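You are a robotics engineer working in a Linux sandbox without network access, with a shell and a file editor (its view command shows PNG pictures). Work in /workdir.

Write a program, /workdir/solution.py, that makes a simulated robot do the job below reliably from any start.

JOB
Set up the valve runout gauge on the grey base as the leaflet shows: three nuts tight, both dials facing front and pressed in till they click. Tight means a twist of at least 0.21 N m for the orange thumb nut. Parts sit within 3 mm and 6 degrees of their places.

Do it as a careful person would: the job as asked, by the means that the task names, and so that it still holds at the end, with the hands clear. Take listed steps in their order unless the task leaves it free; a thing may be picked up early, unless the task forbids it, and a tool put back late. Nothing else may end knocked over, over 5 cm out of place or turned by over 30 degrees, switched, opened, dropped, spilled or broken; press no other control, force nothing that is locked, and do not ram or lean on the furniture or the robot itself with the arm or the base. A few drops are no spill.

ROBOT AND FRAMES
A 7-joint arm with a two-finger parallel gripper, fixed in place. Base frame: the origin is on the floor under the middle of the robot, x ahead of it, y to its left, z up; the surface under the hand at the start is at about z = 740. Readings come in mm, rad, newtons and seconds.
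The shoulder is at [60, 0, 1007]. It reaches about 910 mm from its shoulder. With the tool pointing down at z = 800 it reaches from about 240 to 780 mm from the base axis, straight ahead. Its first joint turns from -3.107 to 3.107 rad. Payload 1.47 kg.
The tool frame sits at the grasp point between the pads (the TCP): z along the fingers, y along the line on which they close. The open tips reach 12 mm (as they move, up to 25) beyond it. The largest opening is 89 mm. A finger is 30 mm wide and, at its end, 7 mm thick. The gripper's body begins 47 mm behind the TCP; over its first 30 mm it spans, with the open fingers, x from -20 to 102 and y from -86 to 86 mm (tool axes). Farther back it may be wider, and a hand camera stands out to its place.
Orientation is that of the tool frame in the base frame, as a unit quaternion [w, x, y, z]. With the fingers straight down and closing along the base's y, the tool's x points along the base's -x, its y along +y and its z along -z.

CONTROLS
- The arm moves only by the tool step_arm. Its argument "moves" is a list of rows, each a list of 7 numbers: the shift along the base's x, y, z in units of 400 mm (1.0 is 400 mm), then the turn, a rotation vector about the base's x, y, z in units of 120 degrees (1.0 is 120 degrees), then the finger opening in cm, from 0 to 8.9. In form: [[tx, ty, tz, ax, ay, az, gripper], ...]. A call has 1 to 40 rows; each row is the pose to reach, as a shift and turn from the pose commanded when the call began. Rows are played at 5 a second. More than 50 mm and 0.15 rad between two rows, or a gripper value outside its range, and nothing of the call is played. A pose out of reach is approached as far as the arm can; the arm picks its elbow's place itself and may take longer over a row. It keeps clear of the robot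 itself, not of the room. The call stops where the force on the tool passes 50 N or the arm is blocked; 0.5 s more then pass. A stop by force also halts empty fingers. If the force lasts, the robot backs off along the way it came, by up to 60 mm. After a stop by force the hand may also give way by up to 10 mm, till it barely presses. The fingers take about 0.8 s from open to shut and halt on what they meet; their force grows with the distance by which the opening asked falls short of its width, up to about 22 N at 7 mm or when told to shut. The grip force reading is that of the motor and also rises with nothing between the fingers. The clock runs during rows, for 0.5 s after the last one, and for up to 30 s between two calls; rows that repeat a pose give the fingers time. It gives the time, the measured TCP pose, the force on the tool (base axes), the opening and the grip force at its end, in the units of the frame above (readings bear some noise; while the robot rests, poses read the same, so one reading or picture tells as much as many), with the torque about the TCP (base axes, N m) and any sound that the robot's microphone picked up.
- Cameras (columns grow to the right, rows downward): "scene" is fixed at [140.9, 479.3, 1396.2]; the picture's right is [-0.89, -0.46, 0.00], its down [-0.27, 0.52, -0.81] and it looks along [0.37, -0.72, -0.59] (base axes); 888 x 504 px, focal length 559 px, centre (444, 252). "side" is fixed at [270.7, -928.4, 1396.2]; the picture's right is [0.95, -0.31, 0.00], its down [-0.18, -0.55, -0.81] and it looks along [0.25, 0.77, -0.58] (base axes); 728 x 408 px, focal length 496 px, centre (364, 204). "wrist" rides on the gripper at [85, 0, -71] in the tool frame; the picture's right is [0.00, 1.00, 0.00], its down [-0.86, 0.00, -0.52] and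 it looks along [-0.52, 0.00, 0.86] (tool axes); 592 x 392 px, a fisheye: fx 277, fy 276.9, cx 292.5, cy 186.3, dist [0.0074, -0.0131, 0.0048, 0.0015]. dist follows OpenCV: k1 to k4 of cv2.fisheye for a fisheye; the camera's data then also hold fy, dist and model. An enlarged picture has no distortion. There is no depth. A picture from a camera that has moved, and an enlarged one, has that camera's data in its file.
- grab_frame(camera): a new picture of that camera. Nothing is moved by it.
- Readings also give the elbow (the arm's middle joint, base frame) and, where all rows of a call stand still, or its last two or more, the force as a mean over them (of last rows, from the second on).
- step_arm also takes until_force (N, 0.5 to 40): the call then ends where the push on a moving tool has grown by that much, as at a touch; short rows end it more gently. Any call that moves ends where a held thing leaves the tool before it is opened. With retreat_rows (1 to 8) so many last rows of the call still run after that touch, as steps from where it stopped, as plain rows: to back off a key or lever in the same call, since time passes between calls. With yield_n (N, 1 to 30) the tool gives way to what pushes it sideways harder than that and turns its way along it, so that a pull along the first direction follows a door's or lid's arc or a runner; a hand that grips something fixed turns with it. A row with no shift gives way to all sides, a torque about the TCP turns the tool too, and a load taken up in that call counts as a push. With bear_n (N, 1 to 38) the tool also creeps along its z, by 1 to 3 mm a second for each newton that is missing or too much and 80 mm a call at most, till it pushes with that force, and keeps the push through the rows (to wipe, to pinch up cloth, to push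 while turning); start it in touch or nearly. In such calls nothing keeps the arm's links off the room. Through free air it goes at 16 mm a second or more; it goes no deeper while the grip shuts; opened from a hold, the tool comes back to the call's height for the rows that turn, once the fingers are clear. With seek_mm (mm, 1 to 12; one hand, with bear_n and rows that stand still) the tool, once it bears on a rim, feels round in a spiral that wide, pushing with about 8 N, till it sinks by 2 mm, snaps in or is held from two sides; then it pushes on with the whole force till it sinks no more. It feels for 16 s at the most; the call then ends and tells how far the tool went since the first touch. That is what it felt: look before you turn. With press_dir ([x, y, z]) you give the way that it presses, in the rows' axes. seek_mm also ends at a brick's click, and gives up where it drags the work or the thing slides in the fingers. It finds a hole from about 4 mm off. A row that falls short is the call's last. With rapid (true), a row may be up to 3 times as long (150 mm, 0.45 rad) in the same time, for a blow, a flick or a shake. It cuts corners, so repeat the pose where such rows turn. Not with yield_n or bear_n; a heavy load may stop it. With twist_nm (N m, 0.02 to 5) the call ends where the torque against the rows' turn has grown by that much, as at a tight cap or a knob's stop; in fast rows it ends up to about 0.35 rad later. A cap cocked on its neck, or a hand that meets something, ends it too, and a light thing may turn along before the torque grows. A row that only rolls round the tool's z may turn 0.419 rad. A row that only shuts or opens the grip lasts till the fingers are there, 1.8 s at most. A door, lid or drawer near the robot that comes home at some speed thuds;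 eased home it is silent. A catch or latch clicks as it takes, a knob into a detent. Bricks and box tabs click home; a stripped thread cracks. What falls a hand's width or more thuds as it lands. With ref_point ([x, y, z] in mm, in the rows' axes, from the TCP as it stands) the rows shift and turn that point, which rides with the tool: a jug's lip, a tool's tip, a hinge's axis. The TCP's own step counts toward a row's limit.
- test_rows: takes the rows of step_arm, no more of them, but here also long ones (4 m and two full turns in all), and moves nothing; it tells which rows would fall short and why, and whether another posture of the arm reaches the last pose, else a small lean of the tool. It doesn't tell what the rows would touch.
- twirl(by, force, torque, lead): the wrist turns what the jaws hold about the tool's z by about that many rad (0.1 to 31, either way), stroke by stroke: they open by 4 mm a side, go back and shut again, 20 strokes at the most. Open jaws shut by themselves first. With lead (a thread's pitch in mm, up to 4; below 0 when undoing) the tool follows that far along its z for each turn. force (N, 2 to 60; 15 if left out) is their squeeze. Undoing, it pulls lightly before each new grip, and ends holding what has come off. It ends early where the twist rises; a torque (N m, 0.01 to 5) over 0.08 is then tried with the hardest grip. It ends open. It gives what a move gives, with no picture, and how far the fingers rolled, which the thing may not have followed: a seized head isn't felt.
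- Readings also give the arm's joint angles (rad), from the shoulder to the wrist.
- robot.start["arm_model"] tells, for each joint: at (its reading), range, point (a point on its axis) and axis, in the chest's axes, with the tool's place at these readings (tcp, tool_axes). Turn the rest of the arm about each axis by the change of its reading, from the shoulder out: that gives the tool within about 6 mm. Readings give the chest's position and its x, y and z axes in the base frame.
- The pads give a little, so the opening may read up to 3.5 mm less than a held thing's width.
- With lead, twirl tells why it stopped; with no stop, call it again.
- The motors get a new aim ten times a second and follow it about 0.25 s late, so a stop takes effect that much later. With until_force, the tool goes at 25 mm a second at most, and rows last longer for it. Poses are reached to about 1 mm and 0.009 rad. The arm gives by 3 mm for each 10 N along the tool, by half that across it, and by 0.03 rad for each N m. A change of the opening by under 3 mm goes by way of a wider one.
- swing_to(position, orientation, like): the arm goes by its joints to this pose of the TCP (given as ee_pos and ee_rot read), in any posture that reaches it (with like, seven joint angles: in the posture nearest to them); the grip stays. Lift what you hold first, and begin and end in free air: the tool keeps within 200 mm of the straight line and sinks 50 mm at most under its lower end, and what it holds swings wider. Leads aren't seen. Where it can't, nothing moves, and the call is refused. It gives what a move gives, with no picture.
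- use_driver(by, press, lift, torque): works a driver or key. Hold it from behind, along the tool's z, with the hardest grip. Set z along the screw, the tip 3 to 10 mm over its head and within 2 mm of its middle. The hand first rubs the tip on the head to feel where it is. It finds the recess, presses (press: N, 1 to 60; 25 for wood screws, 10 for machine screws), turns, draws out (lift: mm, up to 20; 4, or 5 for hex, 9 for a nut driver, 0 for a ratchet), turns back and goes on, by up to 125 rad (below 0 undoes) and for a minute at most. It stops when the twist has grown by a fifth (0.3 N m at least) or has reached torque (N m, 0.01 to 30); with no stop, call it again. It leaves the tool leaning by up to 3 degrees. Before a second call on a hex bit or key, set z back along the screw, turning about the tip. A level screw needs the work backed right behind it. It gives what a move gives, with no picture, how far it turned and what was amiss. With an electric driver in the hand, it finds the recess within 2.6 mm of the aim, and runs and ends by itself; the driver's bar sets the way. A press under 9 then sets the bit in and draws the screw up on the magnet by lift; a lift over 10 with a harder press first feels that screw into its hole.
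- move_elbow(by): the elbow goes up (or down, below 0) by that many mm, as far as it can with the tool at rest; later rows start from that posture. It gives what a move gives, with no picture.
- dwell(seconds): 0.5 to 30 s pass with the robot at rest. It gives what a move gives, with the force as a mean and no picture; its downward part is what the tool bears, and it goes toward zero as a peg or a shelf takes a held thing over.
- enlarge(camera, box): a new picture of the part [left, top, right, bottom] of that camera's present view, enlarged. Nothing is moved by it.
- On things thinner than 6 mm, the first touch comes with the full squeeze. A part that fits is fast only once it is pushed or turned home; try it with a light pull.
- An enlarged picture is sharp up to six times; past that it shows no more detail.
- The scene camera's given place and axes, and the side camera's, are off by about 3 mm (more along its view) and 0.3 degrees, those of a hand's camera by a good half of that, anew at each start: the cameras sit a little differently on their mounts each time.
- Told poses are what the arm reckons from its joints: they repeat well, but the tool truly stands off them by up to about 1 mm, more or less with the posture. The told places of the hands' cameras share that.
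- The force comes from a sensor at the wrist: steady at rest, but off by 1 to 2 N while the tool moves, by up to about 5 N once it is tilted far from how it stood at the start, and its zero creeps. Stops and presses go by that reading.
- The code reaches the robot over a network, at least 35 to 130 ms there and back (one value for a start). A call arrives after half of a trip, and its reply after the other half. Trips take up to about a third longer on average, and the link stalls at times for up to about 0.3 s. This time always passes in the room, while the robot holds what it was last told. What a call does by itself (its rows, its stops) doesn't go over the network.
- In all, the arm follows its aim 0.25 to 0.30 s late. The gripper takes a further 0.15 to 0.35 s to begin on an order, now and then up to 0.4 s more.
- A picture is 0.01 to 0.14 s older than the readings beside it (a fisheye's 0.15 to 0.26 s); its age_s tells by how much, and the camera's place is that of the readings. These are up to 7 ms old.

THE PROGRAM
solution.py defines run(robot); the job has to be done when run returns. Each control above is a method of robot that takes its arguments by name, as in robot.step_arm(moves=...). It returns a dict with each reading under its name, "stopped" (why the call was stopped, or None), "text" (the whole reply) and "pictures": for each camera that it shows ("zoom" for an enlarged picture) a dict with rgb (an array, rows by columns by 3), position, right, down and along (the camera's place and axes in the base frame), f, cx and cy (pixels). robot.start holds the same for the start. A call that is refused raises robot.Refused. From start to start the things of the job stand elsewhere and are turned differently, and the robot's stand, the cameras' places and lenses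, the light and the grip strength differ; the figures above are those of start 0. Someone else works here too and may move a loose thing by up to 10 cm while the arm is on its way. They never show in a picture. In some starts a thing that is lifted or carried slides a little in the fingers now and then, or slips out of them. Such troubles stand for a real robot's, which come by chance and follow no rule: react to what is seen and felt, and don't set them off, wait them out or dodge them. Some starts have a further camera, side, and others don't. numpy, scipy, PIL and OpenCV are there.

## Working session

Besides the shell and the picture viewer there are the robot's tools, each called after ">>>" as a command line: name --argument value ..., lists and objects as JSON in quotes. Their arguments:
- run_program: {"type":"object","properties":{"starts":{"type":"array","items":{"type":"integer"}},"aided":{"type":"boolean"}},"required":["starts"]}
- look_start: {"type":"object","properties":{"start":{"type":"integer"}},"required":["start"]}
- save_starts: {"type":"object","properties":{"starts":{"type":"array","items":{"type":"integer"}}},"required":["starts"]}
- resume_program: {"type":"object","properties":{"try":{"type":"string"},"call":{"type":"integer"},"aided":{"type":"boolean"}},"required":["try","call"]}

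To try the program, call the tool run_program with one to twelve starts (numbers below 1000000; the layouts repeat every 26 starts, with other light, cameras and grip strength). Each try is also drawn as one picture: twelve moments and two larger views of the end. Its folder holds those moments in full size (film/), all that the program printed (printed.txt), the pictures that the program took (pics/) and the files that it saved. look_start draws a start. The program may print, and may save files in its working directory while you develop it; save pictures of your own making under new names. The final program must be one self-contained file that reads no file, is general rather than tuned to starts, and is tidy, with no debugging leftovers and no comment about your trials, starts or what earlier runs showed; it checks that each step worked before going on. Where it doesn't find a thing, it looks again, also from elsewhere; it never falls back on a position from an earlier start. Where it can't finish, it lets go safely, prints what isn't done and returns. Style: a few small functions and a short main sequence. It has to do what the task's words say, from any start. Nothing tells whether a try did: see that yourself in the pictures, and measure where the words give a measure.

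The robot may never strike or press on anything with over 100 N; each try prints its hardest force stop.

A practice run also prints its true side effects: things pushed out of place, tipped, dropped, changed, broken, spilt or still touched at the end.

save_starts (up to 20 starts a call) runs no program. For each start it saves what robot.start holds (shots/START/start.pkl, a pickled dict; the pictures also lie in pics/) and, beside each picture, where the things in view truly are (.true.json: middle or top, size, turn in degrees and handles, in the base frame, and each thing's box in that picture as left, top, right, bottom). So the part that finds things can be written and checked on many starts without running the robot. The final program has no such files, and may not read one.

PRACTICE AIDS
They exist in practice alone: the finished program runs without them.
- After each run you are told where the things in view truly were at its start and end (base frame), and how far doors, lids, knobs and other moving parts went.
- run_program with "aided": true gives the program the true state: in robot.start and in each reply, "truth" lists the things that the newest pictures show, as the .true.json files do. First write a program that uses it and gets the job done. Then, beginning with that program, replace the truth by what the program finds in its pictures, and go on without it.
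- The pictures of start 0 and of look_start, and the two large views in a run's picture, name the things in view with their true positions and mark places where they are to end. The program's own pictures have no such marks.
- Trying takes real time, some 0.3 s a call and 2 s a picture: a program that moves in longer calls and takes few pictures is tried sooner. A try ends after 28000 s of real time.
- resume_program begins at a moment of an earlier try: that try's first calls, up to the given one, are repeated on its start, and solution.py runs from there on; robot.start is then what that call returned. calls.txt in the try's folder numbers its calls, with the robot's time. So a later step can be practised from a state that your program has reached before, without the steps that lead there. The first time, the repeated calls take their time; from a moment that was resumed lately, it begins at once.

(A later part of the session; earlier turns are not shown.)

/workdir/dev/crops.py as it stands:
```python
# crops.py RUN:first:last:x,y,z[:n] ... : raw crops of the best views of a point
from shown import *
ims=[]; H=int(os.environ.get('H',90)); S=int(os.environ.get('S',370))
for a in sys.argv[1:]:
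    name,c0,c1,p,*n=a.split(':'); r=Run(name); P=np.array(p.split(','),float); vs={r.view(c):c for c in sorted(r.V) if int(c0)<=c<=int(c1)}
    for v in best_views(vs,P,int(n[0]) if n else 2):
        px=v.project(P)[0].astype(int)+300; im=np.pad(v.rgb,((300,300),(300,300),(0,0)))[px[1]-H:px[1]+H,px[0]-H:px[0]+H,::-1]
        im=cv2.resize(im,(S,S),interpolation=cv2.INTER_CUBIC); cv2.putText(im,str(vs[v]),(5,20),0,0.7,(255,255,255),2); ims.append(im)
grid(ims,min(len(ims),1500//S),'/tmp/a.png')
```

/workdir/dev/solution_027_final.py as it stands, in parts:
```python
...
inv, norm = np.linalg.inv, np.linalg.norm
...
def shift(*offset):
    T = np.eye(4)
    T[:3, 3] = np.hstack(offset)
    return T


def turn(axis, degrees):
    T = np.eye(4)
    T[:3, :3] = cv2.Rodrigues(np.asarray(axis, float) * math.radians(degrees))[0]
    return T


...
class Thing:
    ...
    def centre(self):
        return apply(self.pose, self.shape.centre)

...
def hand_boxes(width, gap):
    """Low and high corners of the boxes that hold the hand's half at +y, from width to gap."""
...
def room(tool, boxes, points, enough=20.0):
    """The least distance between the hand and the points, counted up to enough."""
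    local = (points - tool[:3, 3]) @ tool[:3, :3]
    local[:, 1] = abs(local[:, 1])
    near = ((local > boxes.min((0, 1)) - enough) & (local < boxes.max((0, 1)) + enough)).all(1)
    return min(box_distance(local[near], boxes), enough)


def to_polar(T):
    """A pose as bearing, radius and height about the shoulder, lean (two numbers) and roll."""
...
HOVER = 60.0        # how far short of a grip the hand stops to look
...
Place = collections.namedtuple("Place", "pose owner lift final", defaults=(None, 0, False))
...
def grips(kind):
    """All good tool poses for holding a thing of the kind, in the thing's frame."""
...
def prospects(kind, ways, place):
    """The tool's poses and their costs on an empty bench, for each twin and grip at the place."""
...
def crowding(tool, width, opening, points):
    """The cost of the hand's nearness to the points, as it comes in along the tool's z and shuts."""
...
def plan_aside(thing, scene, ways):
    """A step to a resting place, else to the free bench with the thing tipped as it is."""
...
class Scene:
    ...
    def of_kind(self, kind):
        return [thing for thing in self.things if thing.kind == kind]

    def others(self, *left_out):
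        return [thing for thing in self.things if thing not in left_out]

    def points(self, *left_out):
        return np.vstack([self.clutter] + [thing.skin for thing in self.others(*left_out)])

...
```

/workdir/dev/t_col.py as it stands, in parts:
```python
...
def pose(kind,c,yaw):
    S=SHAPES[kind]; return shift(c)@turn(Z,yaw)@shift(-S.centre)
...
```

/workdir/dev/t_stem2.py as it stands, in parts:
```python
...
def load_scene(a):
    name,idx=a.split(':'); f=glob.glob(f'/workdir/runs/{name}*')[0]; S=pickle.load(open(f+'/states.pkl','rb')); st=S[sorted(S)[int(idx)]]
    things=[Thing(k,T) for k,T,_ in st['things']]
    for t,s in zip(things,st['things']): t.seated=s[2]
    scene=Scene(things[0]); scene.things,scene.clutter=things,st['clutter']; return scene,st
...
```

```bash
cd /workdir/dev; python3 brief.py 027_start44 027_start40 027_start41 027_start47 027_start49 | sed 's/[0-9]* low -\?[0-9.]*;\? \?//g' | cut -c1-420 | head -120
```

```text
## 027_start44

13 #0 stop t29: 40 drag stop <[834.6 226.2 796.6] [-71.6 124.  -26.1]> <[639.6 256.2 796.6] [-71.6 124.  -26.1]>
45 #1 stop t130: 72 drag stop <[878.1 212.8 796.6] [104.1 104.1  37.9]> <[683.1 267.8 796.6] [104.1 104.1  37.9]>
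77 #2 stop t213: 104 drag stop <[876.6 216.9 796.6] [ 71.6 124.   26.1]> <[681.6 271.9 796.6] [ 71.6 124.   26.1]>
109 #3 stop t293: 137 drag stop <[878.3 222.1 795.5] [132.4  76.4  48.2]> <[683.3 282.1 795.5] [132.4  76.4  48.2]>
142 #4 stop t377: 169 MISHAP the fingers can't get at it
169 #5 stop t425: 196 MISHAP the fingers can't get at it; 196 Traceback (most recent call last): File "solution.py", line 1753, in advance; try: _advance(hand, scene); _S['lost'] = 0; File "solution.py", line 1675, in advance; return drag(hand, scene, parts[RANDOM.integers(len(parts))]); File "solution.py", line 1652, in drag; path = plan_drag(thing, scene); File "solution.py", line 1045, in plan_drag; raise Mishap("
196 end real 1099 t476
## 027_start40
 |0 stop |1 vee
72 #2 vee t172: 83 held 0.96 [0.4 -0.6 3.2|-0 -0 -0]
88 #3 valve t201: 106 pushed [-0.30 -4.90 0.80 | 0.08 -0.08 -0.00] [-0.2  0.5 -0.1]; 107 pushed [-0.50 -0.50 0.30 | 0.41 -0.24 0.49] [0.2 1.3 0.3] |4 roller |5 nut |6 black
174 #7 brass t569: 180 gap 0.00 q [ 0.5  0.3 -0.6  2.2 -0.1  0.7  1.5] stopped in row 10: the held thing left the tool; 180 MISHAP it slipped out of the fingers |8 brass
221 #9 arm t692: 227 gap 0.00 q [ 1.   0.3 -0.   2.2  0.   0.7  1.8] stopped in row 9: the held thing left the tool; 227 MISHAP it slipped out of the fingers |10 arm |11 arm
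284 #12 nut t846: 293 heard: thud stopped in row 13: the held thing left the tool; 293 gap 0.00 q [ 0.3  0.5 -0.2  1.5  0.1  1.1  1.2] heard: thud stopped in row 13: the held thing left the tool; 293 MISHAP it slipped out of the fingers
293 #13 nut t868: 325 held 0.94 [1.0 -0.6 4.0|-0 -0 -0]
345 #14 nut t1173: 360 inspect 0.45 [-0.6 0.3 1.8|-1 -0 0]; 360 MISHAP it isn't where it was put |15 nut
424 #16 nut t1839: 440 MISHAP the thread didn't catch
440 #17 nut t1874: 480 gap 0.00 q [ 1.   1.  -0.1  1.3 -0.5  1.8  2.6] stopped in row 4: the held thing left the tool; 480 MISHAP it slipped out of the fingers
480 #18 nut t1990: 520 inspect 0.45 [-0.4 0.5 -2.4|0 0 -0]; 520 MISHAP it isn't where it was put
520 #19 nut t2092: 560 inspect 0.45 [-1.0 -0.2 2.0|-1 -1 0]; 560 MISHAP it isn't where it was put
560 #20 nut t2194: 602 MISHAP the thread didn't catch
602 #21 nut t2309: 651 MISHAP the thread didn't catch
651 #22 nut t2446: 697 inspect 0.53 [0.9 -0.5 2.4|1 1 -0]; 697 MISHAP it isn't where it was put
697 #23 nut t2566: 732 held 0.96 [-3.4 -0.1 1.5|-0 2 0]; 737 inspect 0.41 [-0.2 0.1 1.7|-1 -2 -0]; 737 MISHAP it isn't where it was put |24 nut
790 #25 dial t2943: 801 owner 0.98 [1.8 -0.1 0.3|0 0 -1]
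807 #26 dial t2988: 807 drag dial <[770.8 133.7 787.8] [-166.5   44.6  -29.4]> <[695.8  23.7 787.8] [-166.5   44.6  -29.4]>
813 #27 dial t3014: 840 drag dial <[765.9 136.3 791.4] [-138.6   80.    -0. ]> <[680.9  16.3 791.4] [-138.6   80.    -0. ]>
845 #28 dial t3113: 870 drag dial <[760.3 145.1 790.6] [-138.6   80.    -0. ]> <[675.3  25.1 790.6] [-138.6   80.    -0. ]>
875 #29 dial t3208: 900 drag dial <[779.6 144.3 780. ] [ 88.6 153.5  31.3]> <[694.6  24.3 780. ] [ 88.6 153.5  31.3]>
905 #30 dial t3296: 932 drag dial <[780.  135.4 780. ] [-121.9 -121.9  -29.4]> <[695.   25.4 780. ] [-121.9 -121.9  -29.4]>
937 #31 dial t3388: 962 drag dial <[779.1 136.5 780. ] [ 88.6 153.5  31.3]> <[694.1  21.5 780. ] [ 88.6 153.5  31.3]>
967 #32 dial t3485: 994 drag dial <[779.8 133.2 780. ] [ 88.6 153.5  31.3]> <[694.8  23.2 780. ] [ 88.6 153.5  31.3]>
999 #33 dial t3562: 1024 drag dial <[780.3 120.5 780. ] [-81.  140.4  14.3]> <[695.3  20.5 780. ] [-81.  140.4  14.3]>
1031 #34 dial t3661: 1056 drag dial <[779.2 123.4 780. ] [-145.6  -84.   -25.7]> <[689.2  23.4 780. ] [-145.6  -84.   -25.7]>
1061 #35 dial t3734: 1086 drag dial <[781.3 127.7 780. ] [-113.5  113.5    7.3]> <[691.3  27.7 780. ] [-113.5  113.5    7.3]>
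1091 #36 dial t3813: 1116 found dial 0.77 <[777.9 118.  761. ]; 1119 confirm dial 0.76 [5.0 -4.6 -0.0|0 0 -4]; 1119 MISHAP it isn't where it was seen
1119 #37 dial t3893: 1144 found dial 0.77 <[779.5 126.2 761. ]; 1147 confirm dial 0.71 [7.8 8.6 0.1|-0 0 -3]; 1147 MISHAP it isn't where it was seen
1147 #38 dial t3979: 1172 found dial 0.78 <[780.8 113.1 761.1]; 1175 confirm dial 0.73 [5.0 6.2 -0.2|-0 -0 1]; 1175 MISHAP it isn't where it was seen
1175 #39 dial t4057: 1200 drag dial <[777.1 105.4 780. ] [-145.6   84.   -25.7]> <[687.1  25.4 780. ] [-145.6   84.   -25.7]> |40 dial
1233 #41 dial t4218: 1240 held 0.93 [-0.2 -0.1 1.3|2 -0 -4]
1249 #42 dial t4252: 1252 confirm dial 0.87 [-2.2 -1.4 -0.1|-0 0 -0]
1267 end real 5874 t4287
## 027_start41

15 #0 stop t33: 55 sought [0.07 -1.50 -0.82 | -0.07 0.55 0.26] [-8.3 -2.6  9. ] |1 vee
76 #2 vee t199: 92 sought [-0.56 0.15 0.09 | 0.06 -0.04 0.44] [-0.2 -0.2  0.4]
96 #3 valve t238: 103 confirm valve 0.79 [0.4 1.4 -1.2|0 1 1]; 103 MISHAP it isn't where it was seen
103 #4 valve t253: 149 pushed [0.50 -6.70 -0.20 | 0.01 0.01 0.08] [ 0.   1.1 -0.8]; 150 pushed [-0.40 -0.30 1.30 | 0.32 -0.00 0.00] [ 0.   1.5 -0.6] |5 roller |6 nut
201 #7 black t641: 212 owner 0.98 [-1.4 -0.1 -0.0|-0 0 0]
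217 #8 brass t678: 
235 #9 arm t718: 
252 #10 arm t750: 268 inspect 0.99 [0.2 -0.3 1.9|0 -4 -0] |11 nut |12 nut |13 dial |14 dial
357 #15 dial t1276: 365 gap 40.70/42; 
377 #16 dial t1327: 
398 end real 2089 t1377
## 027_start47

13 #0 stop t28: 38 found dial 0.77 <[ 596.6 -457.   748.2] |1 vee
71 #2 vee t168: 80 MISHAP it slipped out of the fingers
80 #3 vee t188: 81 gap 0.00 q [ 0.1  0.   0.2  2.3 -0.   0.8 -1.8] stopped in row 2: the held thing left the tool; 108 found dial 0.77 <[ 595.2 -457.1  748.2]; 
124 #4 valve t301: 142 pushed [0.60 -5.10 -0.70 | 0.16 -0.00 -0.00] [ 0.4  0.9 -1. ]; 143 pushed [0.10 -0.40 0.50 | -0.08 -0.08 -0.00] [ 0.2  1.3 -0.7]
150 #5 roller t352: 156 gap 0.00 q [-0.1  0.4  0.4  2.  -0.2  0.8 -1.7] stopped in row 11: the held thing left the tool; 156 MISHAP it slipped out of the fingers
156 #6 roller t371: 181 cand dial 0.75 <[ 596.4 -457.2  748.2] [-65.1  71.8  65.1]>; 206 found dial 0.76 <[ 596.4 -457.3  748.2]; 217 held 0.92 [-2.5 -0.1 -6.6|-0 12 -0]; 224 held 0.89 [-1.5 0.0 6.5|0 1 -0]; 231 held 0.90 [3.6 -0.0 0.4|0 12 -0]; 234 MISHAP it doesn't go in
234 #7 roller t555: 267 found dial 0.75 <[ 596.5 -457.3  748.2] |8 nut |9 black
327 #10 brass t916: 338 held 0.98 [-2.4 -0.3 0.0|0 -0 -0] |11 arm |12 arm |13 arm
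392 #14 nut t1049: 403 held 0.99 [-0.2 0.1 2.4|0 4 0] |15 nut |16 nut |17 dial
479 #18 dial t1532: 484 gap 40.50/42
497 end real 2726 t1575
## 027_start49
 |0 stop
56 #1 vee t139: 
74 #2 vee t174: 
92 #3 valve t209: 110 pushed [0.60 -4.70 -0.30 | 0.00 -0.16 0.00] [-0.3  1.5 -0.8]; 111 pushed [0.20 -1.30 0.70 | 0.08 0.08 0.00] [-0.1  1.6 -1.1]
118 #4 roller t256: 
135 #5 nut t292: 140 gap 0.00/28; 142 MISHAP the grip failed |6 nut |7 black |8 brass
227 #9 arm t657: |10 arm |11 nut |12 nut |13 nut |14 nut
348 #15 dial t1260: 348 drag dial <[570.4 -90.1 781.6] [  90.  -155.9   -0. ]> <[530.4 -90.1 781.6] [  90.  -155.9   -0. ]> |16 dial |17 dial
413 end real 2159 t1441
```

```bash
cd /workdir/dev; sed -n '/^40 /,/^46 /p' ../runs/027_start44/log.txt | cut -c1-230; python3 crops.py 027_start44:1:40:843,226,760:4 027_start44:46:72:880,215,760:4; cat > t_why.py <<'EOF'
from t_stem2 import *
for a in sys.argv[1:]:
    a,kind,x,y=a.rsplit(':',3)
    scene,st=load_scene(a); t=min(scene.of_kind(kind),key=lambda t:norm(t.centre[:2]-(float(x),float(y)))); g=grips(kind)
    print(a,t.centre.round(),t.pose[:3,:3].round(2).tolist(),'leaflet',scene.of_kind('leaflet')[0].pose[:3,3].round())
    tools,cost=prospects(kind,g,Place(t.pose))
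    for w in set(g.widths):
        idx=np.argwhere(np.isfinite(cost)&(g.widths==w)); print(' ',w,'reachable',len(idx))
        res=[]
        for j,i in sorted(idx.tolist(),key=lambda ji:cost[tuple(ji)])[:300]:
            boxes=hand_boxes(w,g.openings[i]); boxes[:,0]-=(0,(g.openings[i]-w)/2,HOVER); boxes[5:]+=np.array([-2,2])[:,None]
            d={o.kind:round(room(tools[j,i],boxes,o.skin,5),1) for o in scene.others(t) if norm(o.centre-t.centre)<330}; d['clutter']=round(room(tools[j,i],boxes,scene.clutter,5),1)
            res.append((min(d.values()),{k:v for k,v in d.items() if v<5},round(cost[j,i],1),np.degrees(to_polar(tools[j,i])[3:]).round(),tools[j,i][:3,3].round(),round(crowding(tools[j,i],w,g.openings[i],scene.points(t)),1)))
        for r in sorted(res,key=lambda r:-r[0])[:5]: print('    ',*r)
EOF
python3 t_why.py 027_start44:1:stop:843:226 | cut -c1-220
```

```text
40 look
40 leaflet <[790.3 -38.6 740. ] [-0.1  1.4  1.2]>
40 found holder 0.96 <[ 499.1 -274.2  740.1] [ 0.  -0.3  0.4]>
40 found rest 0.88 <[698.1 160.2 740. ] [-0.   0.   6.8]>
40 found vee 0.99 <[ 443.8 -159.9  740.1] [ 0.1  0.1 91.3]>
40 found vee 0.97 <[758.4 228.  740. ] [-0.  -0.  98.1]>
40 found stop 0.90 <[842.4 227.9 740. ] [ -0.1  -0.  105.7]>
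40 found arm 1.00 <[368.3  -7.3 740. ] [ -0.    0.  153.2]>
40 found arm 0.99 <[582.9 158.9 739.9] [  0.   -0.  -61.6]>
40 found nut 1.00 <[ 715.4 -271.5  740. ] [-0.  0.  0.]>
40 found nut 1.00 <[ 662.6 -198.6  740.1] [ 0.  -0.  -0.1]>
40 found nut 0.99 <[ 738.3 -366.9  740. ] [-0.  -0.  -0.1]>
40 found roller 0.95 <[515.1 283.1 739.7] [  0.    0.1 -28.8]>
40 found brass 0.95 <[ 408.4 -238.6  740. ] [0. 0. 0.]>
40 found dial 0.93 <[495.8 -48.2 748.3] [ 43.7  82.2 -43.7]>
40 found dial 0.90 <[579.7 -53.6 752.2] [-112.3   48.3   89.4]>
40 found black 0.96 <[497.6 113.5 740.1] [-0.  -0.  -0.7]>
40 found valve 1.00 <[698.9 157.5 765. ] [0.  0.  6.6]>
40 clutter 1300
40 drag stop <[834.6 226.2 796.6] [-71.6 124.  -26.1]> <[639.6 256.2 796.6] [-71.6 124.  -26.1]>
41    . step_arm 33  t 109.80 [812.2, 226.2, 932.6] F [-0.3, -0.5, 0.0] T [0.05, -0.01, 0.05] gap 0.00 q [ 0.6  0.8 -0.3  1.3 -0.   0.4  2.5] 
42    . step_arm 6 {'until_force': 12} t 115.50 [811.7, 226.4, 823.3] F [0.0, -0.6, 0.2] T [0.07, 0.02, 0.05] gap 0.00 q [ 0.6  1.  -0.3  1.4 -0.   0.2  2.6] 
43    . step_arm 14 {'until_force': 3} t 118.90 [837.8, 226.4, 792.8] F [0.0, -0.4, -0.1] T [0.04, -0.01, 0.04] gap 0.00 q [ 0.5  1.1 -0.3  1.2 -0.   0.2  2.6] 
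44    . step_arm 40 {'until_force': 20} t 128.50 [639.2, 256.4, 791.0] F [-0.2, -0.4, 0.0] T [0.05, -0.01, 0.04] gap 0.00 q [ 1.1  0.7 -0.7  2.1  0.1 -0.1  2.7] 
45    . step_arm 7  t 130.50 [617.5, 255.7, 817.2] F [0.2, -0.7, 0.1] T [0.07, 0.03, 0.07] gap 0.00 q [ 1.2  0.7 -0.7  2.2  0.2 -0.1  2.7] 
45 === state 1 stop real 741 MB 298
46    . step_arm 5  t 132.20 [616.5, 256.6, 1005.8] F [-0.6, -0.4, 0.1] T [0.06, -0.04, 0.04] gap 0.00 q [ 1.7  0.3 -1.3  2.1 -0.   0.3  2.7] 
027_start44:1 [842. 228. 759.] [[-0.27, -0.96, -0.0], [0.96, -0.27, 0.0], [-0.0, -0.0, 1.0]] leaflet [790. -39. 740.]
  44 reachable 104
     0.0 {'leaflet': 0.0} 2.4 [ -0. -30.   1.] [831. 225. 774.] inf
     0.0 {'leaflet': 0.0} 2.4 [ -0. -30.   1.] [831. 225. 774.] inf
     0.0 {'leaflet': 0.0} 2.4 [ -0. -30.   1.] [836. 226. 774.] inf
     0.0 {'leaflet': 0.0} 2.4 [ -0. -30.   1.] [836. 226. 774.] inf
     0.0 {'leaflet': 0.0} 2.5 [ -0. -30.   1.] [829. 224. 777.] inf
  23 reachable 0
```

View /tmp/a.png

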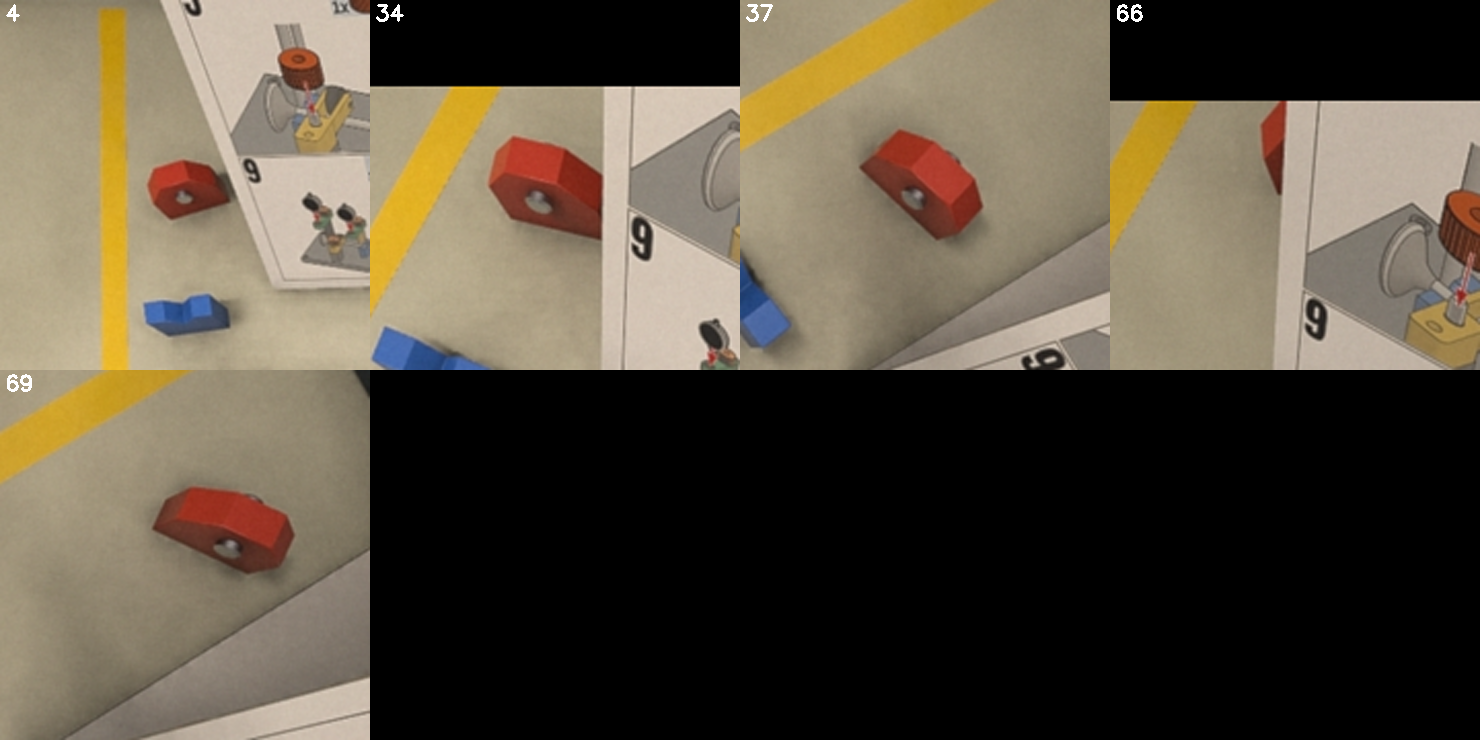

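```bash
cd /workdir; sed -n '/^345 === /,/^361 /p;/^424 === /,/^441 /p' runs/027_start40/log.txt | cut -c1-250; grep -n "plan nut\|found nut" runs/027_start40/log.txt | cut -c1-170 | sed -n '8,70p'
```

```text
345 === state 14 nut real 1987 MB 330
345 plan nut 8.34 steps 1 tested 2 w 28 38.00 polar [ 15.  -1. -86.] [ 30. -18. 121.] grip [-19.   0.  13.]
346    . step_arm 10  t 1177.00 [643.4, 20.6, 912.9] F [0.6, -0.4, 0.1] T [0.08, 0.07, 0.02] gap 37.50 q [-0.4  0.5  0.4  1.6  0.1  1.1 -1.6] 
347    . step_arm 5 {'until_force': 12} t 1181.50 [643.9, 20.5, 830.7] F [0.4, -0.2, 0.4] T [0.03, 0.04, 0.01] gap 37.50 q [-0.4  0.6  0.4  1.7  0.1  0.9 -1.6] 
348 look
348 confirm nut 0.99 [0.01 -0.56 -0.11 | -0.21 0.01 -0.98]
349    . step_arm 13 {'until_force': 6} t 1185.00 [643.7, 35.5, 773.2] F [0.3, -0.4, 0.0] T [0.07, 0.03, 0.01] gap 37.50 q [-0.3  0.7  0.4  1.8  0.   0.8 -1.6] 
350    . step_arm 3  t 1186.60 [643.7, 35.5, 773.4] F [0.3, -0.2, 0.2] T [0.06, 0.04, 0.01] gap 27.50 q [-0.3  0.7  0.4  1.8  0.   0.8 -1.6] 
350 gripped 27.50 28 [ 0.3 -0.2  0.2] [-0.11 0.09 0.36 | -0.09 0.12 0.24]
351    . step_arm 13 {'until_force': 15} t 1189.80 [644.0, 35.3, 821.2] F [0.2, -0.2, -0.1] T [0.05, 0.02, 0.0] gap 27.50 q [-0.3  0.6  0.4  1.7  0.1  0.9 -1.6] 
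352 look
352 held 0.93 [-0.59 -0.38 0.44 | 0.00 -0.95 -0.01]
353    . step_arm 24  t 1195.60 [439.6, 229.7, 821.8] F [0.6, -0.1, 0.3] T [0.01, 0.05, 0.06] gap 27.50 q [0.1 0.1 0.3 2.4 1.  0.6 1.1] 
354    . step_arm 4 {'until_force': 12} t 1198.30 [439.1, 229.0, 785.5] F [0.6, -0.1, -0.2] T [0.04, 0.05, 0.07] gap 27.50 q [0.1 0.2 0.3 2.4 1.1 0.5 0.9] 
355 look
355 held 1.00 [-1.63 0.24 0.68 | 0.00 1.49 -0.02]
356    . step_arm 3  t 1199.60 [440.5, 227.2, 778.0] F [0.8, -0.1, 0.1] T [0.03, 0.08, 0.09] gap 27.50 q [0.  0.3 0.3 2.4 1.2 0.5 0.9] 
357    . step_arm 6 {'until_force': 3} t 1201.60 [440.1, 226.6, 770.9] F [0.8, -0.2, 0.5] T [0.06, 0.05, 0.07] gap 27.50 q [0.  0.3 0.3 2.4 1.2 0.5 0.8] stopped in row 6: FORCE
357 lowered [0.24 -0.41 -2.14 | -0.05 -0.02 0.27] [ 0.  -0.1  0.4]
358    . step_arm 3  t 1203.20 [440.1, 226.6, 770.9] F [0.8, -0.1, 0.1] T [0.05, 0.07, 0.08] gap 37.50 q [0.  0.3 0.3 2.4 1.2 0.5 0.8] 
359    . step_arm 8  t 1205.40 [440.0, 192.5, 819.8] F [0.6, 0.0, 0.1] T [0.04, 0.05, 0.07] gap 37.50 q [-0.   0.1  0.3  2.5  1.   0.7  1. ] 
360 look
360 inspect 0.45 [-0.56 0.28 1.75 | -1.15 -0.15 0.20]
360 MISHAP it isn't where it was put
360 === state 15 nut real 2024 MB 578
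361    . step_arm 5  t 1207.20 [439.6, 191.7, 1005.4] F [0.3, -0.3, 0.2] T [0.08, 0.0, 0.02] gap 37.50 q [-0.1 -0.3  0.2  2.3  0.8  1.1  1.4] 
424 === state 16 nut real 2773 MB 578
424 plan nut 8.33 steps 1 tested 208 w 28 38.00 polar [-0. -2. 21.] [ 0. -2. 21.] grip [-0.  0. 28.]
425    . step_arm 21  t 1844.10 [724.0, 252.5, 925.4] F [0.2, -0.1, 0.2] T [0.02, 0.01, -0.01] gap 37.50 q [ 0.4  1.  -0.   0.7  0.   1.4  0.4] 
426    . step_arm 4 {'until_force': 12} t 1845.50 [724.0, 252.4, 925.1] F [0.4, 0.0, 0.2] T [0.02, 0.05, -0.01] gap 37.50 q [ 0.4  1.  -0.   0.7  0.   1.4  0.4] 
427 look
427 confirm nut 0.99 [-0.93 0.35 0.02 | -0.14 0.35 -0.06]
428    . step_arm 13 {'until_force': 6} t 1849.10 [724.1, 252.4, 864.3] F [0.4, -0.3, -0.2] T [0.05, 0.02, -0.01] gap 37.50 q [ 0.4  1.  -0.   0.8  0.   1.3  0.4] 
429    . step_arm 3  t 1850.70 [724.2, 251.9, 864.5] F [0.7, -1.5, 0.2] T [0.0, 0.05, -0.02] gap 28.10 q [ 0.4  1.  -0.   0.8  0.   1.3  0.4] 
429 gripped 28.10 28 [ 0.7 -1.5  0.2] [0.48 -0.42 0.08 | -0.33 0.24 0.02]
430    . step_arm 13 {'until_force': 15} t 1854.10 [722.1, 251.0, 912.3] F [0.4, -0.2, -0.1] T [0.05, 0.05, -0.01] gap 28.10 q [ 0.4  1.  -0.   0.7  0.   1.4  0.4] 
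431 look
431 held 0.96 [-0.65 -0.36 1.04 | -0.04 0.54 0.00]
432    . step_arm 3  t 1855.50 [724.2, 251.9, 888.1] F [0.4, -0.2, -0.6] T [0.04, 0.04, -0.02] gap 28.10 q [ 0.4  1.  -0.   0.7  0.   1.4  0.4] 
433    . step_arm 4 {'until_force': 12} t 1857.00 [724.3, 251.9, 888.6] F [0.3, -0.1, -0.1] T [0.02, 0.04, -0.02] gap 28.10 q [ 0.4  1.  -0.   0.7  0.   1.4  0.4] 
434 look
434 held 0.89 [-0.18 -0.27 0.15 | -0.04 0.01 0.00]
434 owner 0.96 [-0.19 -0.01 -0.25 | 0.00 0.02 0.06]
435    . step_arm 3  t 1858.60 [726.6, 251.4, 882.7] F [0.4, 0.2, -0.3] T [-0.02, 0.04, -0.02] gap 28.10 q [ 0.4  1.1 -0.   0.7  0.   1.4  0.4] 
436    . step_arm 8 {'until_force': 3} t 1860.50 [725.0, 251.3, 874.6] F [-0.2, -0.2, 0.5] T [0.0, 0.07, -0.02] gap 28.10 q [ 0.4  1.  -0.   0.7  0.   1.4  0.4] stopped in row 7: FORCE
436 lowered [-0.82 -0.12 1.83 | -0.04 0.05 -0.02] [-0.6 -0.4  0.8]
437    . step_arm 4 {'until_force': 3} t 1861.90 [725.1, 251.3, 869.4] F [0.3, 0.1, -0.4] T [0.0, 0.03, -0.02] gap 28.10 q [ 0.4  1.  -0.   0.7  0.   1.3  0.4] 
437 lowered [0.19 0.06 -3.37 | 0.07 -0.07 -0.02] [-0.1 -0.1 -0.1]
438    . step_arm 11  t 1864.80 [725.1, 251.5, 869.1] F [-0.6, -2.9, -1.4] T [-0.05, 0.02, -0.02] gap 28.10 q [ 0.3  1.1  0.2  0.7 -0.2  1.4 -1. ] 
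439    . step_arm 27 {'bear_n': 3} t 1870.80 [724.5, 252.2, 864.2] F [5.2, -3.4, 2.5] T [-0.03, 0.0, 0.0] gap 28.10 q [ 0.5  1.  -0.3  0.9  0.3  1.3  2.3] 
440    . step_arm 11 {'until_force': 8} t 1873.70 [724.0, 252.1, 868.7] F [7.8, -2.8, -2.5] T [-0.05, -0.13, -0.02] gap 28.10 q [ 0.5  1.  -0.3  0.9  0.3  1.3  2.3] 
440 MISHAP the thread didn't catch
440 === state 17 nut real 2817 MB 578
440 plan nut 4.86 steps 1 tested 2 w 28.00 38.00 polar [ -0.  -3. 141.] [-1. -2.  2.] grip [ -2.   0. -13.]
441    . step_arm 1  t 1874.80 [721.6, 254.7, 895.7] F [0.5, -0.1, 0.0] T [0.03, 0.07, -0.02] gap 28.10 q [ 0.5  1.  -0.3  0.8  0.3  1.4  2.4] 
303:205 found nut 0.99 <[697.   55.1 740. ] [-0.  -0.  -0.3]>
374:252 found nut 1.00 <[603.2 -24.6 740. ] [ 0.  -0.  -0.1]>
375:252 found nut 0.99 <[697.  55. 740.] [-0.  -0.  -0.1]>
430:284 plan nut 7.50 steps 1 tested 6 w 28 38.00 polar [  0.  -0. 147.] [  0.  -0. -15.] grip [-0.  0. 31.]
431:284 plan nut 7.50 steps 1 tested 6 w 28 38.00 polar [ -0.  -0. 125.] [  0.  -0. -15.] grip [-0.  0. 31.]
473:318 found nut 1.00 <[697.   55.1 740. ] [-0.  -0.   0.1]>
474:318 found nut 0.94 <[644.2  49.  754. ] [ 69.9  68.9 -69.9]>
478:318 plan nut 7.62 steps 1 tested 20 w 28 38.00 polar [ -0.  -0. -55.] [   0.   -0. -135.] grip [-0.  0. 31.]
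514:345 plan nut 8.34 steps 1 tested 2 w 28 38.00 polar [ 15.  -1. -86.] [ 30. -18. 121.] grip [-19.   0.  13.]
567:387 found nut 1.00 <[438.3 235.5 740. ] [-0.  0. -0.]>
571:387 plan nut 8.15 steps 1 tested 5 w 28 38.00 polar [  -0.    0. -148.] [ 0. -2. 51.] grip [-0.  0. 31.]
617:424 plan nut 8.33 steps 1 tested 208 w 28 38.00 polar [-0. -2. 21.] [ 0. -2. 21.] grip [-0.  0. 28.]
643:440 plan nut 4.86 steps 1 tested 2 w 28.00 38.00 polar [ -0.  -3. 141.] [-1. -2.  2.] grip [ -2.   0. -13.]
677:471 found nut 1.00 <[441.3 242.4 757.4] [ -0.4 177.8   0.7]>
681:471 plan nut 11.82 steps 1 tested 2 w 28 38.00 polar [ 7. 11. 31.] [-54.  37. 124.] grip [-11.   0. -13.]
723:505 found nut 1.00 <[433.9 278.2 740. ] [-0.  0.  0.]>
727:505 plan nut 13.19 steps 1 tested 2 w 28 38.00 polar [-15.   2. -82.] [-65.   6.  95.] grip [-11.   0. -16.]
778:545 found nut 1.00 <[440.5 239.3 754. ] [-90.5  52.6  90.5]>
782:545 plan nut 8.34 steps 1 tested 2 w 28 38.00 polar [ 15.  -1. -87.] [35. -1. 91.] grip [-19.   0.  13.]
833:585 found nut 1.00 <[441.2 236.2 740. ] [-0.  0. -0.]>
837:585 plan nut 8.15 steps 1 tested 5 w 28 38.00 polar [  -0.    0. -148.] [ 0. -2. 51.] grip [-0.  0. 31.]
864:602 plan nut 4.88 steps 1 tested 2 w 28.00 38.00 polar [  1.  -3. 139.] [  -1.   -1. -147.] grip [-4.  0. 33.]
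900:635 found nut 1.00 <[436.1 241.8 740. ] [-0.  -0.  -0.2]>
904:635 plan nut 8.15 steps 1 tested 9 w 28 38.00 polar [  -0.   -0. -147.] [   0.   -2. -129.] grip [-0.  0. 31.]
929:651 plan nut 4.96 steps 1 tested 2 w 28.00 38.00 polar [  0.  -2. -19.] [   1.   -1. -127.] grip [ -0.  -0. -16.]
963:682 found nut 0.99 <[438.8 241.6 757.2] [-101.9  146.9   -0.6]>
967:682 plan nut 12.36 steps 1 tested 2 w 28 38.00 polar [ 5. 13. 22.] [-59. -28.  65.] grip [-11.   0. -13.]
1018:722 found nut 0.99 <[426.4 249.  754. ] [ 21.9  88.  -21.9]>
1022:722 plan nut 8.34 steps 1 tested 2 w 28 38.00 polar [  13.    7. -119.] [31. 17. 61.] grip [-19.   0.  13.]
1073:762 found nut 1.00 <[445.7 238.  740.1] [ 0.  -0.  -0.1]>
1077:762 plan nut 8.16 steps 1 tested 16 w 28 38.00 polar [ 0. -0. 32.] [ 0. -2. -9.] grip [-0.  0. 31.]
```

```bash
cd /workdir/dev; grep "found dial\|cand dial" ../runs/027_start40/log.txt | grep -v "\[ 69" | cut -c1-110 | head -30; grep "plan dial" ../runs/027_start40/log.txt ../runs/027_start41/log.txt | cut -c1-170; python3 crops.py 027_start40:1:40:766,139,764:3 027_start40:735:765:766,139,764:3  027_start40:813:841:766,139,764:2; cat > t_skew.py <<'EOF'
from t_stem2 import *
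for a in sys.argv[1:]:
    a,kind,x,y=a.rsplit(':',3)
    scene,st=load_scene(a); t=min(scene.of_kind(kind),key=lambda t:norm(t.centre[:2]-(float(x),float(y)))); g=grips(kind); T=t.pose; c=shift(t.centre)
    for ang in (0,5,-5,10,-10,15,-15):
        t.pose=c@turn(Z,ang)@inv(c)@T; s=plan_aside(t,scene,g); print(a,ang,s and round(s.cost,1))
EOF
python3 t_skew.py 027_start44:1:stop:843:226 | cut -c1-200; ls ../runs/025_start18; head -70 ../runs/025_start18/calls.txt | tail -32 | cut -c1-150
```

```text
40 found dial 0.83 <[778.1 152.5 752.3] [-52.1  92.9  41.4]>
205 found dial 0.82 <[778.4 153.5 752.3] [-52.5  92.7  41.8]>
252 found dial 0.83 <[777.6 152.9 752.3] [-52.7  92.5  42. ]>
318 found dial 0.81 <[778.5 152.1 752.3] [-52.8  92.5  42. ]>
387 found dial 0.83 <[778.5 152.5 752.3] [-51.7  93.   41.2]>
471 found dial 0.85 <[778.3 153.  752.3] [-52.1  92.7  41.6]>
505 found dial 0.86 <[778.2 152.8 752.3] [-52.3  92.7  41.7]>
545 found dial 0.84 <[778.1 152.5 752.3] [-51.8  92.9  41.3]>
585 found dial 0.84 <[768.5 150.5 761.1] [ 24.7 153.   74.6]>
635 found dial 0.82 <[778.2 153.1 752.3] [-54.  92.  43.]>
682 found dial 0.82 <[778.6 152.2 752.3] [-52.7  92.5  42. ]>
722 found dial 0.83 <[778.4 152.4 752.3] [-51.9  92.9  41.4]>
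762 found dial 0.83 <[778.1 151.9 752.3] [-51.6  93.   41.1]>
840 found dial 0.89 <[779.9 158.1 755.1] [-50.6  91.6  73.1]>
870 found dial 0.90 <[781.6 156.7 754.4] [-37.9  82.3  70.7]>
900 found dial 0.94 <[780.7 158.6 748.2] [-55.2  77.2  55.2]>
932 found dial 0.93 <[781.2 149.7 748.2] [-54.7  77.4  54.7]>
962 found dial 0.93 <[779.4 150.4 748.2] [-60.   74.7  60. ]>
994 found dial 0.92 <[780.1 147.1 748.2] [-60.1  74.7  60.2]>
1024 found dial 0.93 <[780.6 134.5 748.2] [-60.   74.7  60.1]>
1056 found dial 0.94 <[783.2 135.1 748.2] [-61.5  73.9  61.5]>
1086 found dial 0.92 <[782.4 135.1 748.2] [-60.3  74.6  60.3]>
1116 found dial 0.77 <[777.9 118.  761. ] [-71.9   4.5  -6.1]>
1144 found dial 0.77 <[779.5 126.2 761. ] [  7.6 101.6 139.9]>
1172 found dial 0.78 <[780.8 113.1 761.1] [-127.    17.6   -8.6]>
1200 found dial 0.93 <[782.3 119.6 748.2] [-60.   74.7  60. ]>
1230 found dial 0.95 <[769.2  73.8 752.3] [-63.6  87.6  50.6]>
../runs/027_start40/log.txt:790 plan dial 11.85 steps 1 tested 2 w 42 52.00 polar [-29.   9. -73.] [-17. -58.  16.] grip [-23.  -0.   1.]
../runs/027_start40/log.txt:1116 plan dial 11.19 steps 1 tested 292 w 17 27.00 polar [ 17.  -5. -74.] [ 18.  -4. -79.] grip [  0. -29.  10.]
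../runs/027_start40/log.txt:1144 plan dial 11.93 steps 1 tested 296 w 17 27.00 polar [ 17.  -6. 108.] [ 18.  -4. 102.] grip [ 0. 29. -0.]
../runs/027_start40/log.txt:1172 plan dial 9.26 steps 1 tested 92 w 17 27.00 polar [ 20.  -9. -66.] [ 21.  -7. -72.] grip [  0. -14. -25.]
../runs/027_start40/log.txt:1230 plan dial 14.10 steps 1 tested 402 w 8 18.00 polar [  2.  -1. 111.] [  2.  -1. 108.] grip [-12.   0. -43.]
../runs/027_start40/log.txt:1233 plan dial 25.17 steps 2 tested 237 w 42 52.00 polar [-11.  -4.  67.] [-10.  11. 138.] grip [-22.   7.   7.]
../runs/027_start40/log.txt:1249 plan dial 11.47 steps 1 tested 2 w 42 52.00 polar [ 1. 30.  2.] [-24. -55.  23.] grip [-23.  -0.   1.]
../runs/027_start41/log.txt:323 plan dial 12.17 steps 1 tested 2 w 42 52.00 polar [-49.  -0.  98.] [  -7.  -60. -173.] grip [-23.   0.   1.]
../runs/027_start41/log.txt:323 plan dial 12.17 steps 1 tested 2 w 42 52.00 polar [-49.  -0.  98.] [  -7.  -60. -173.] grip [-23.   0.   1.]
../runs/027_start41/log.txt:340 plan dial 16.61 steps 1 tested 62 w 8 18.00 polar [  28.  -15. -127.] [  28.  -14. -129.] grip [ -3.  -3. -52.]
../runs/027_start41/log.txt:357 plan dial 28.11 steps 2 tested 4 w 42 52.00 polar [   5.  -24. -178.] [ 10. -59. -10.] grip [-20.  -8.  -8.]
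../runs/027_start41/log.txt:377 plan dial 10.72 steps 1 tested 2 w 42 52.00 polar [16. 25. 33.] [-15. -58.  14.] grip [-23.  -0.   1.]
027_start44:1 0 None
027_start44:1 5 None
027_start44:1 -5 None
027_start44:1 10 None
plan stop 13.778809901056963 steps 1 tested 236 w 44 54.0 polar [ -8. -44.  11.] [ 28. -18. 123.] grip [  0. -19.  32.]
027_start44:1 -10 13.8
027_start44:1 15 None
plan stop 10.654444307356076 steps 1 tested 112 w 44 54.0 polar [-12. -43.  16.] [ 28. -18. 123.] grip [  0. -19.  32.]
027_start44:1 -15 10.7
calls.txt
film
film.png
pics
printed.txt
solution.py
39 72.3 s step_arm
40 72.4 s enlarge
41 109.0 s step_arm
42 114.7 s step_arm
43 118.0 s step_arm
44 127.6 s step_arm
45 129.6 s step_arm
46 131.2 s step_arm
47 135.5 s step_arm
48 136.9 s step_arm
49 136.9 s enlarge
50 137.9 s step_arm
51 139.9 s swing_to
52 142.3 s step_arm
53 143.7 s step_arm
54 143.8 s enlarge
55 145.8 s step_arm
56 147.2 s step_arm
57 147.3 s enlarge
58 150.6 s step_arm
59 152.0 s step_arm
60 152.1 s enlarge
61 159.6 s step_arm
62 160.9 s step_arm
63 161.0 s enlarge
64 164.3 s step_arm
65 165.7 s step_arm
66 165.8 s enlarge
67 167.8 s step_arm
68 169.2 s step_arm
69 169.3 s enlarge
70 171.9 s step_arm
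```

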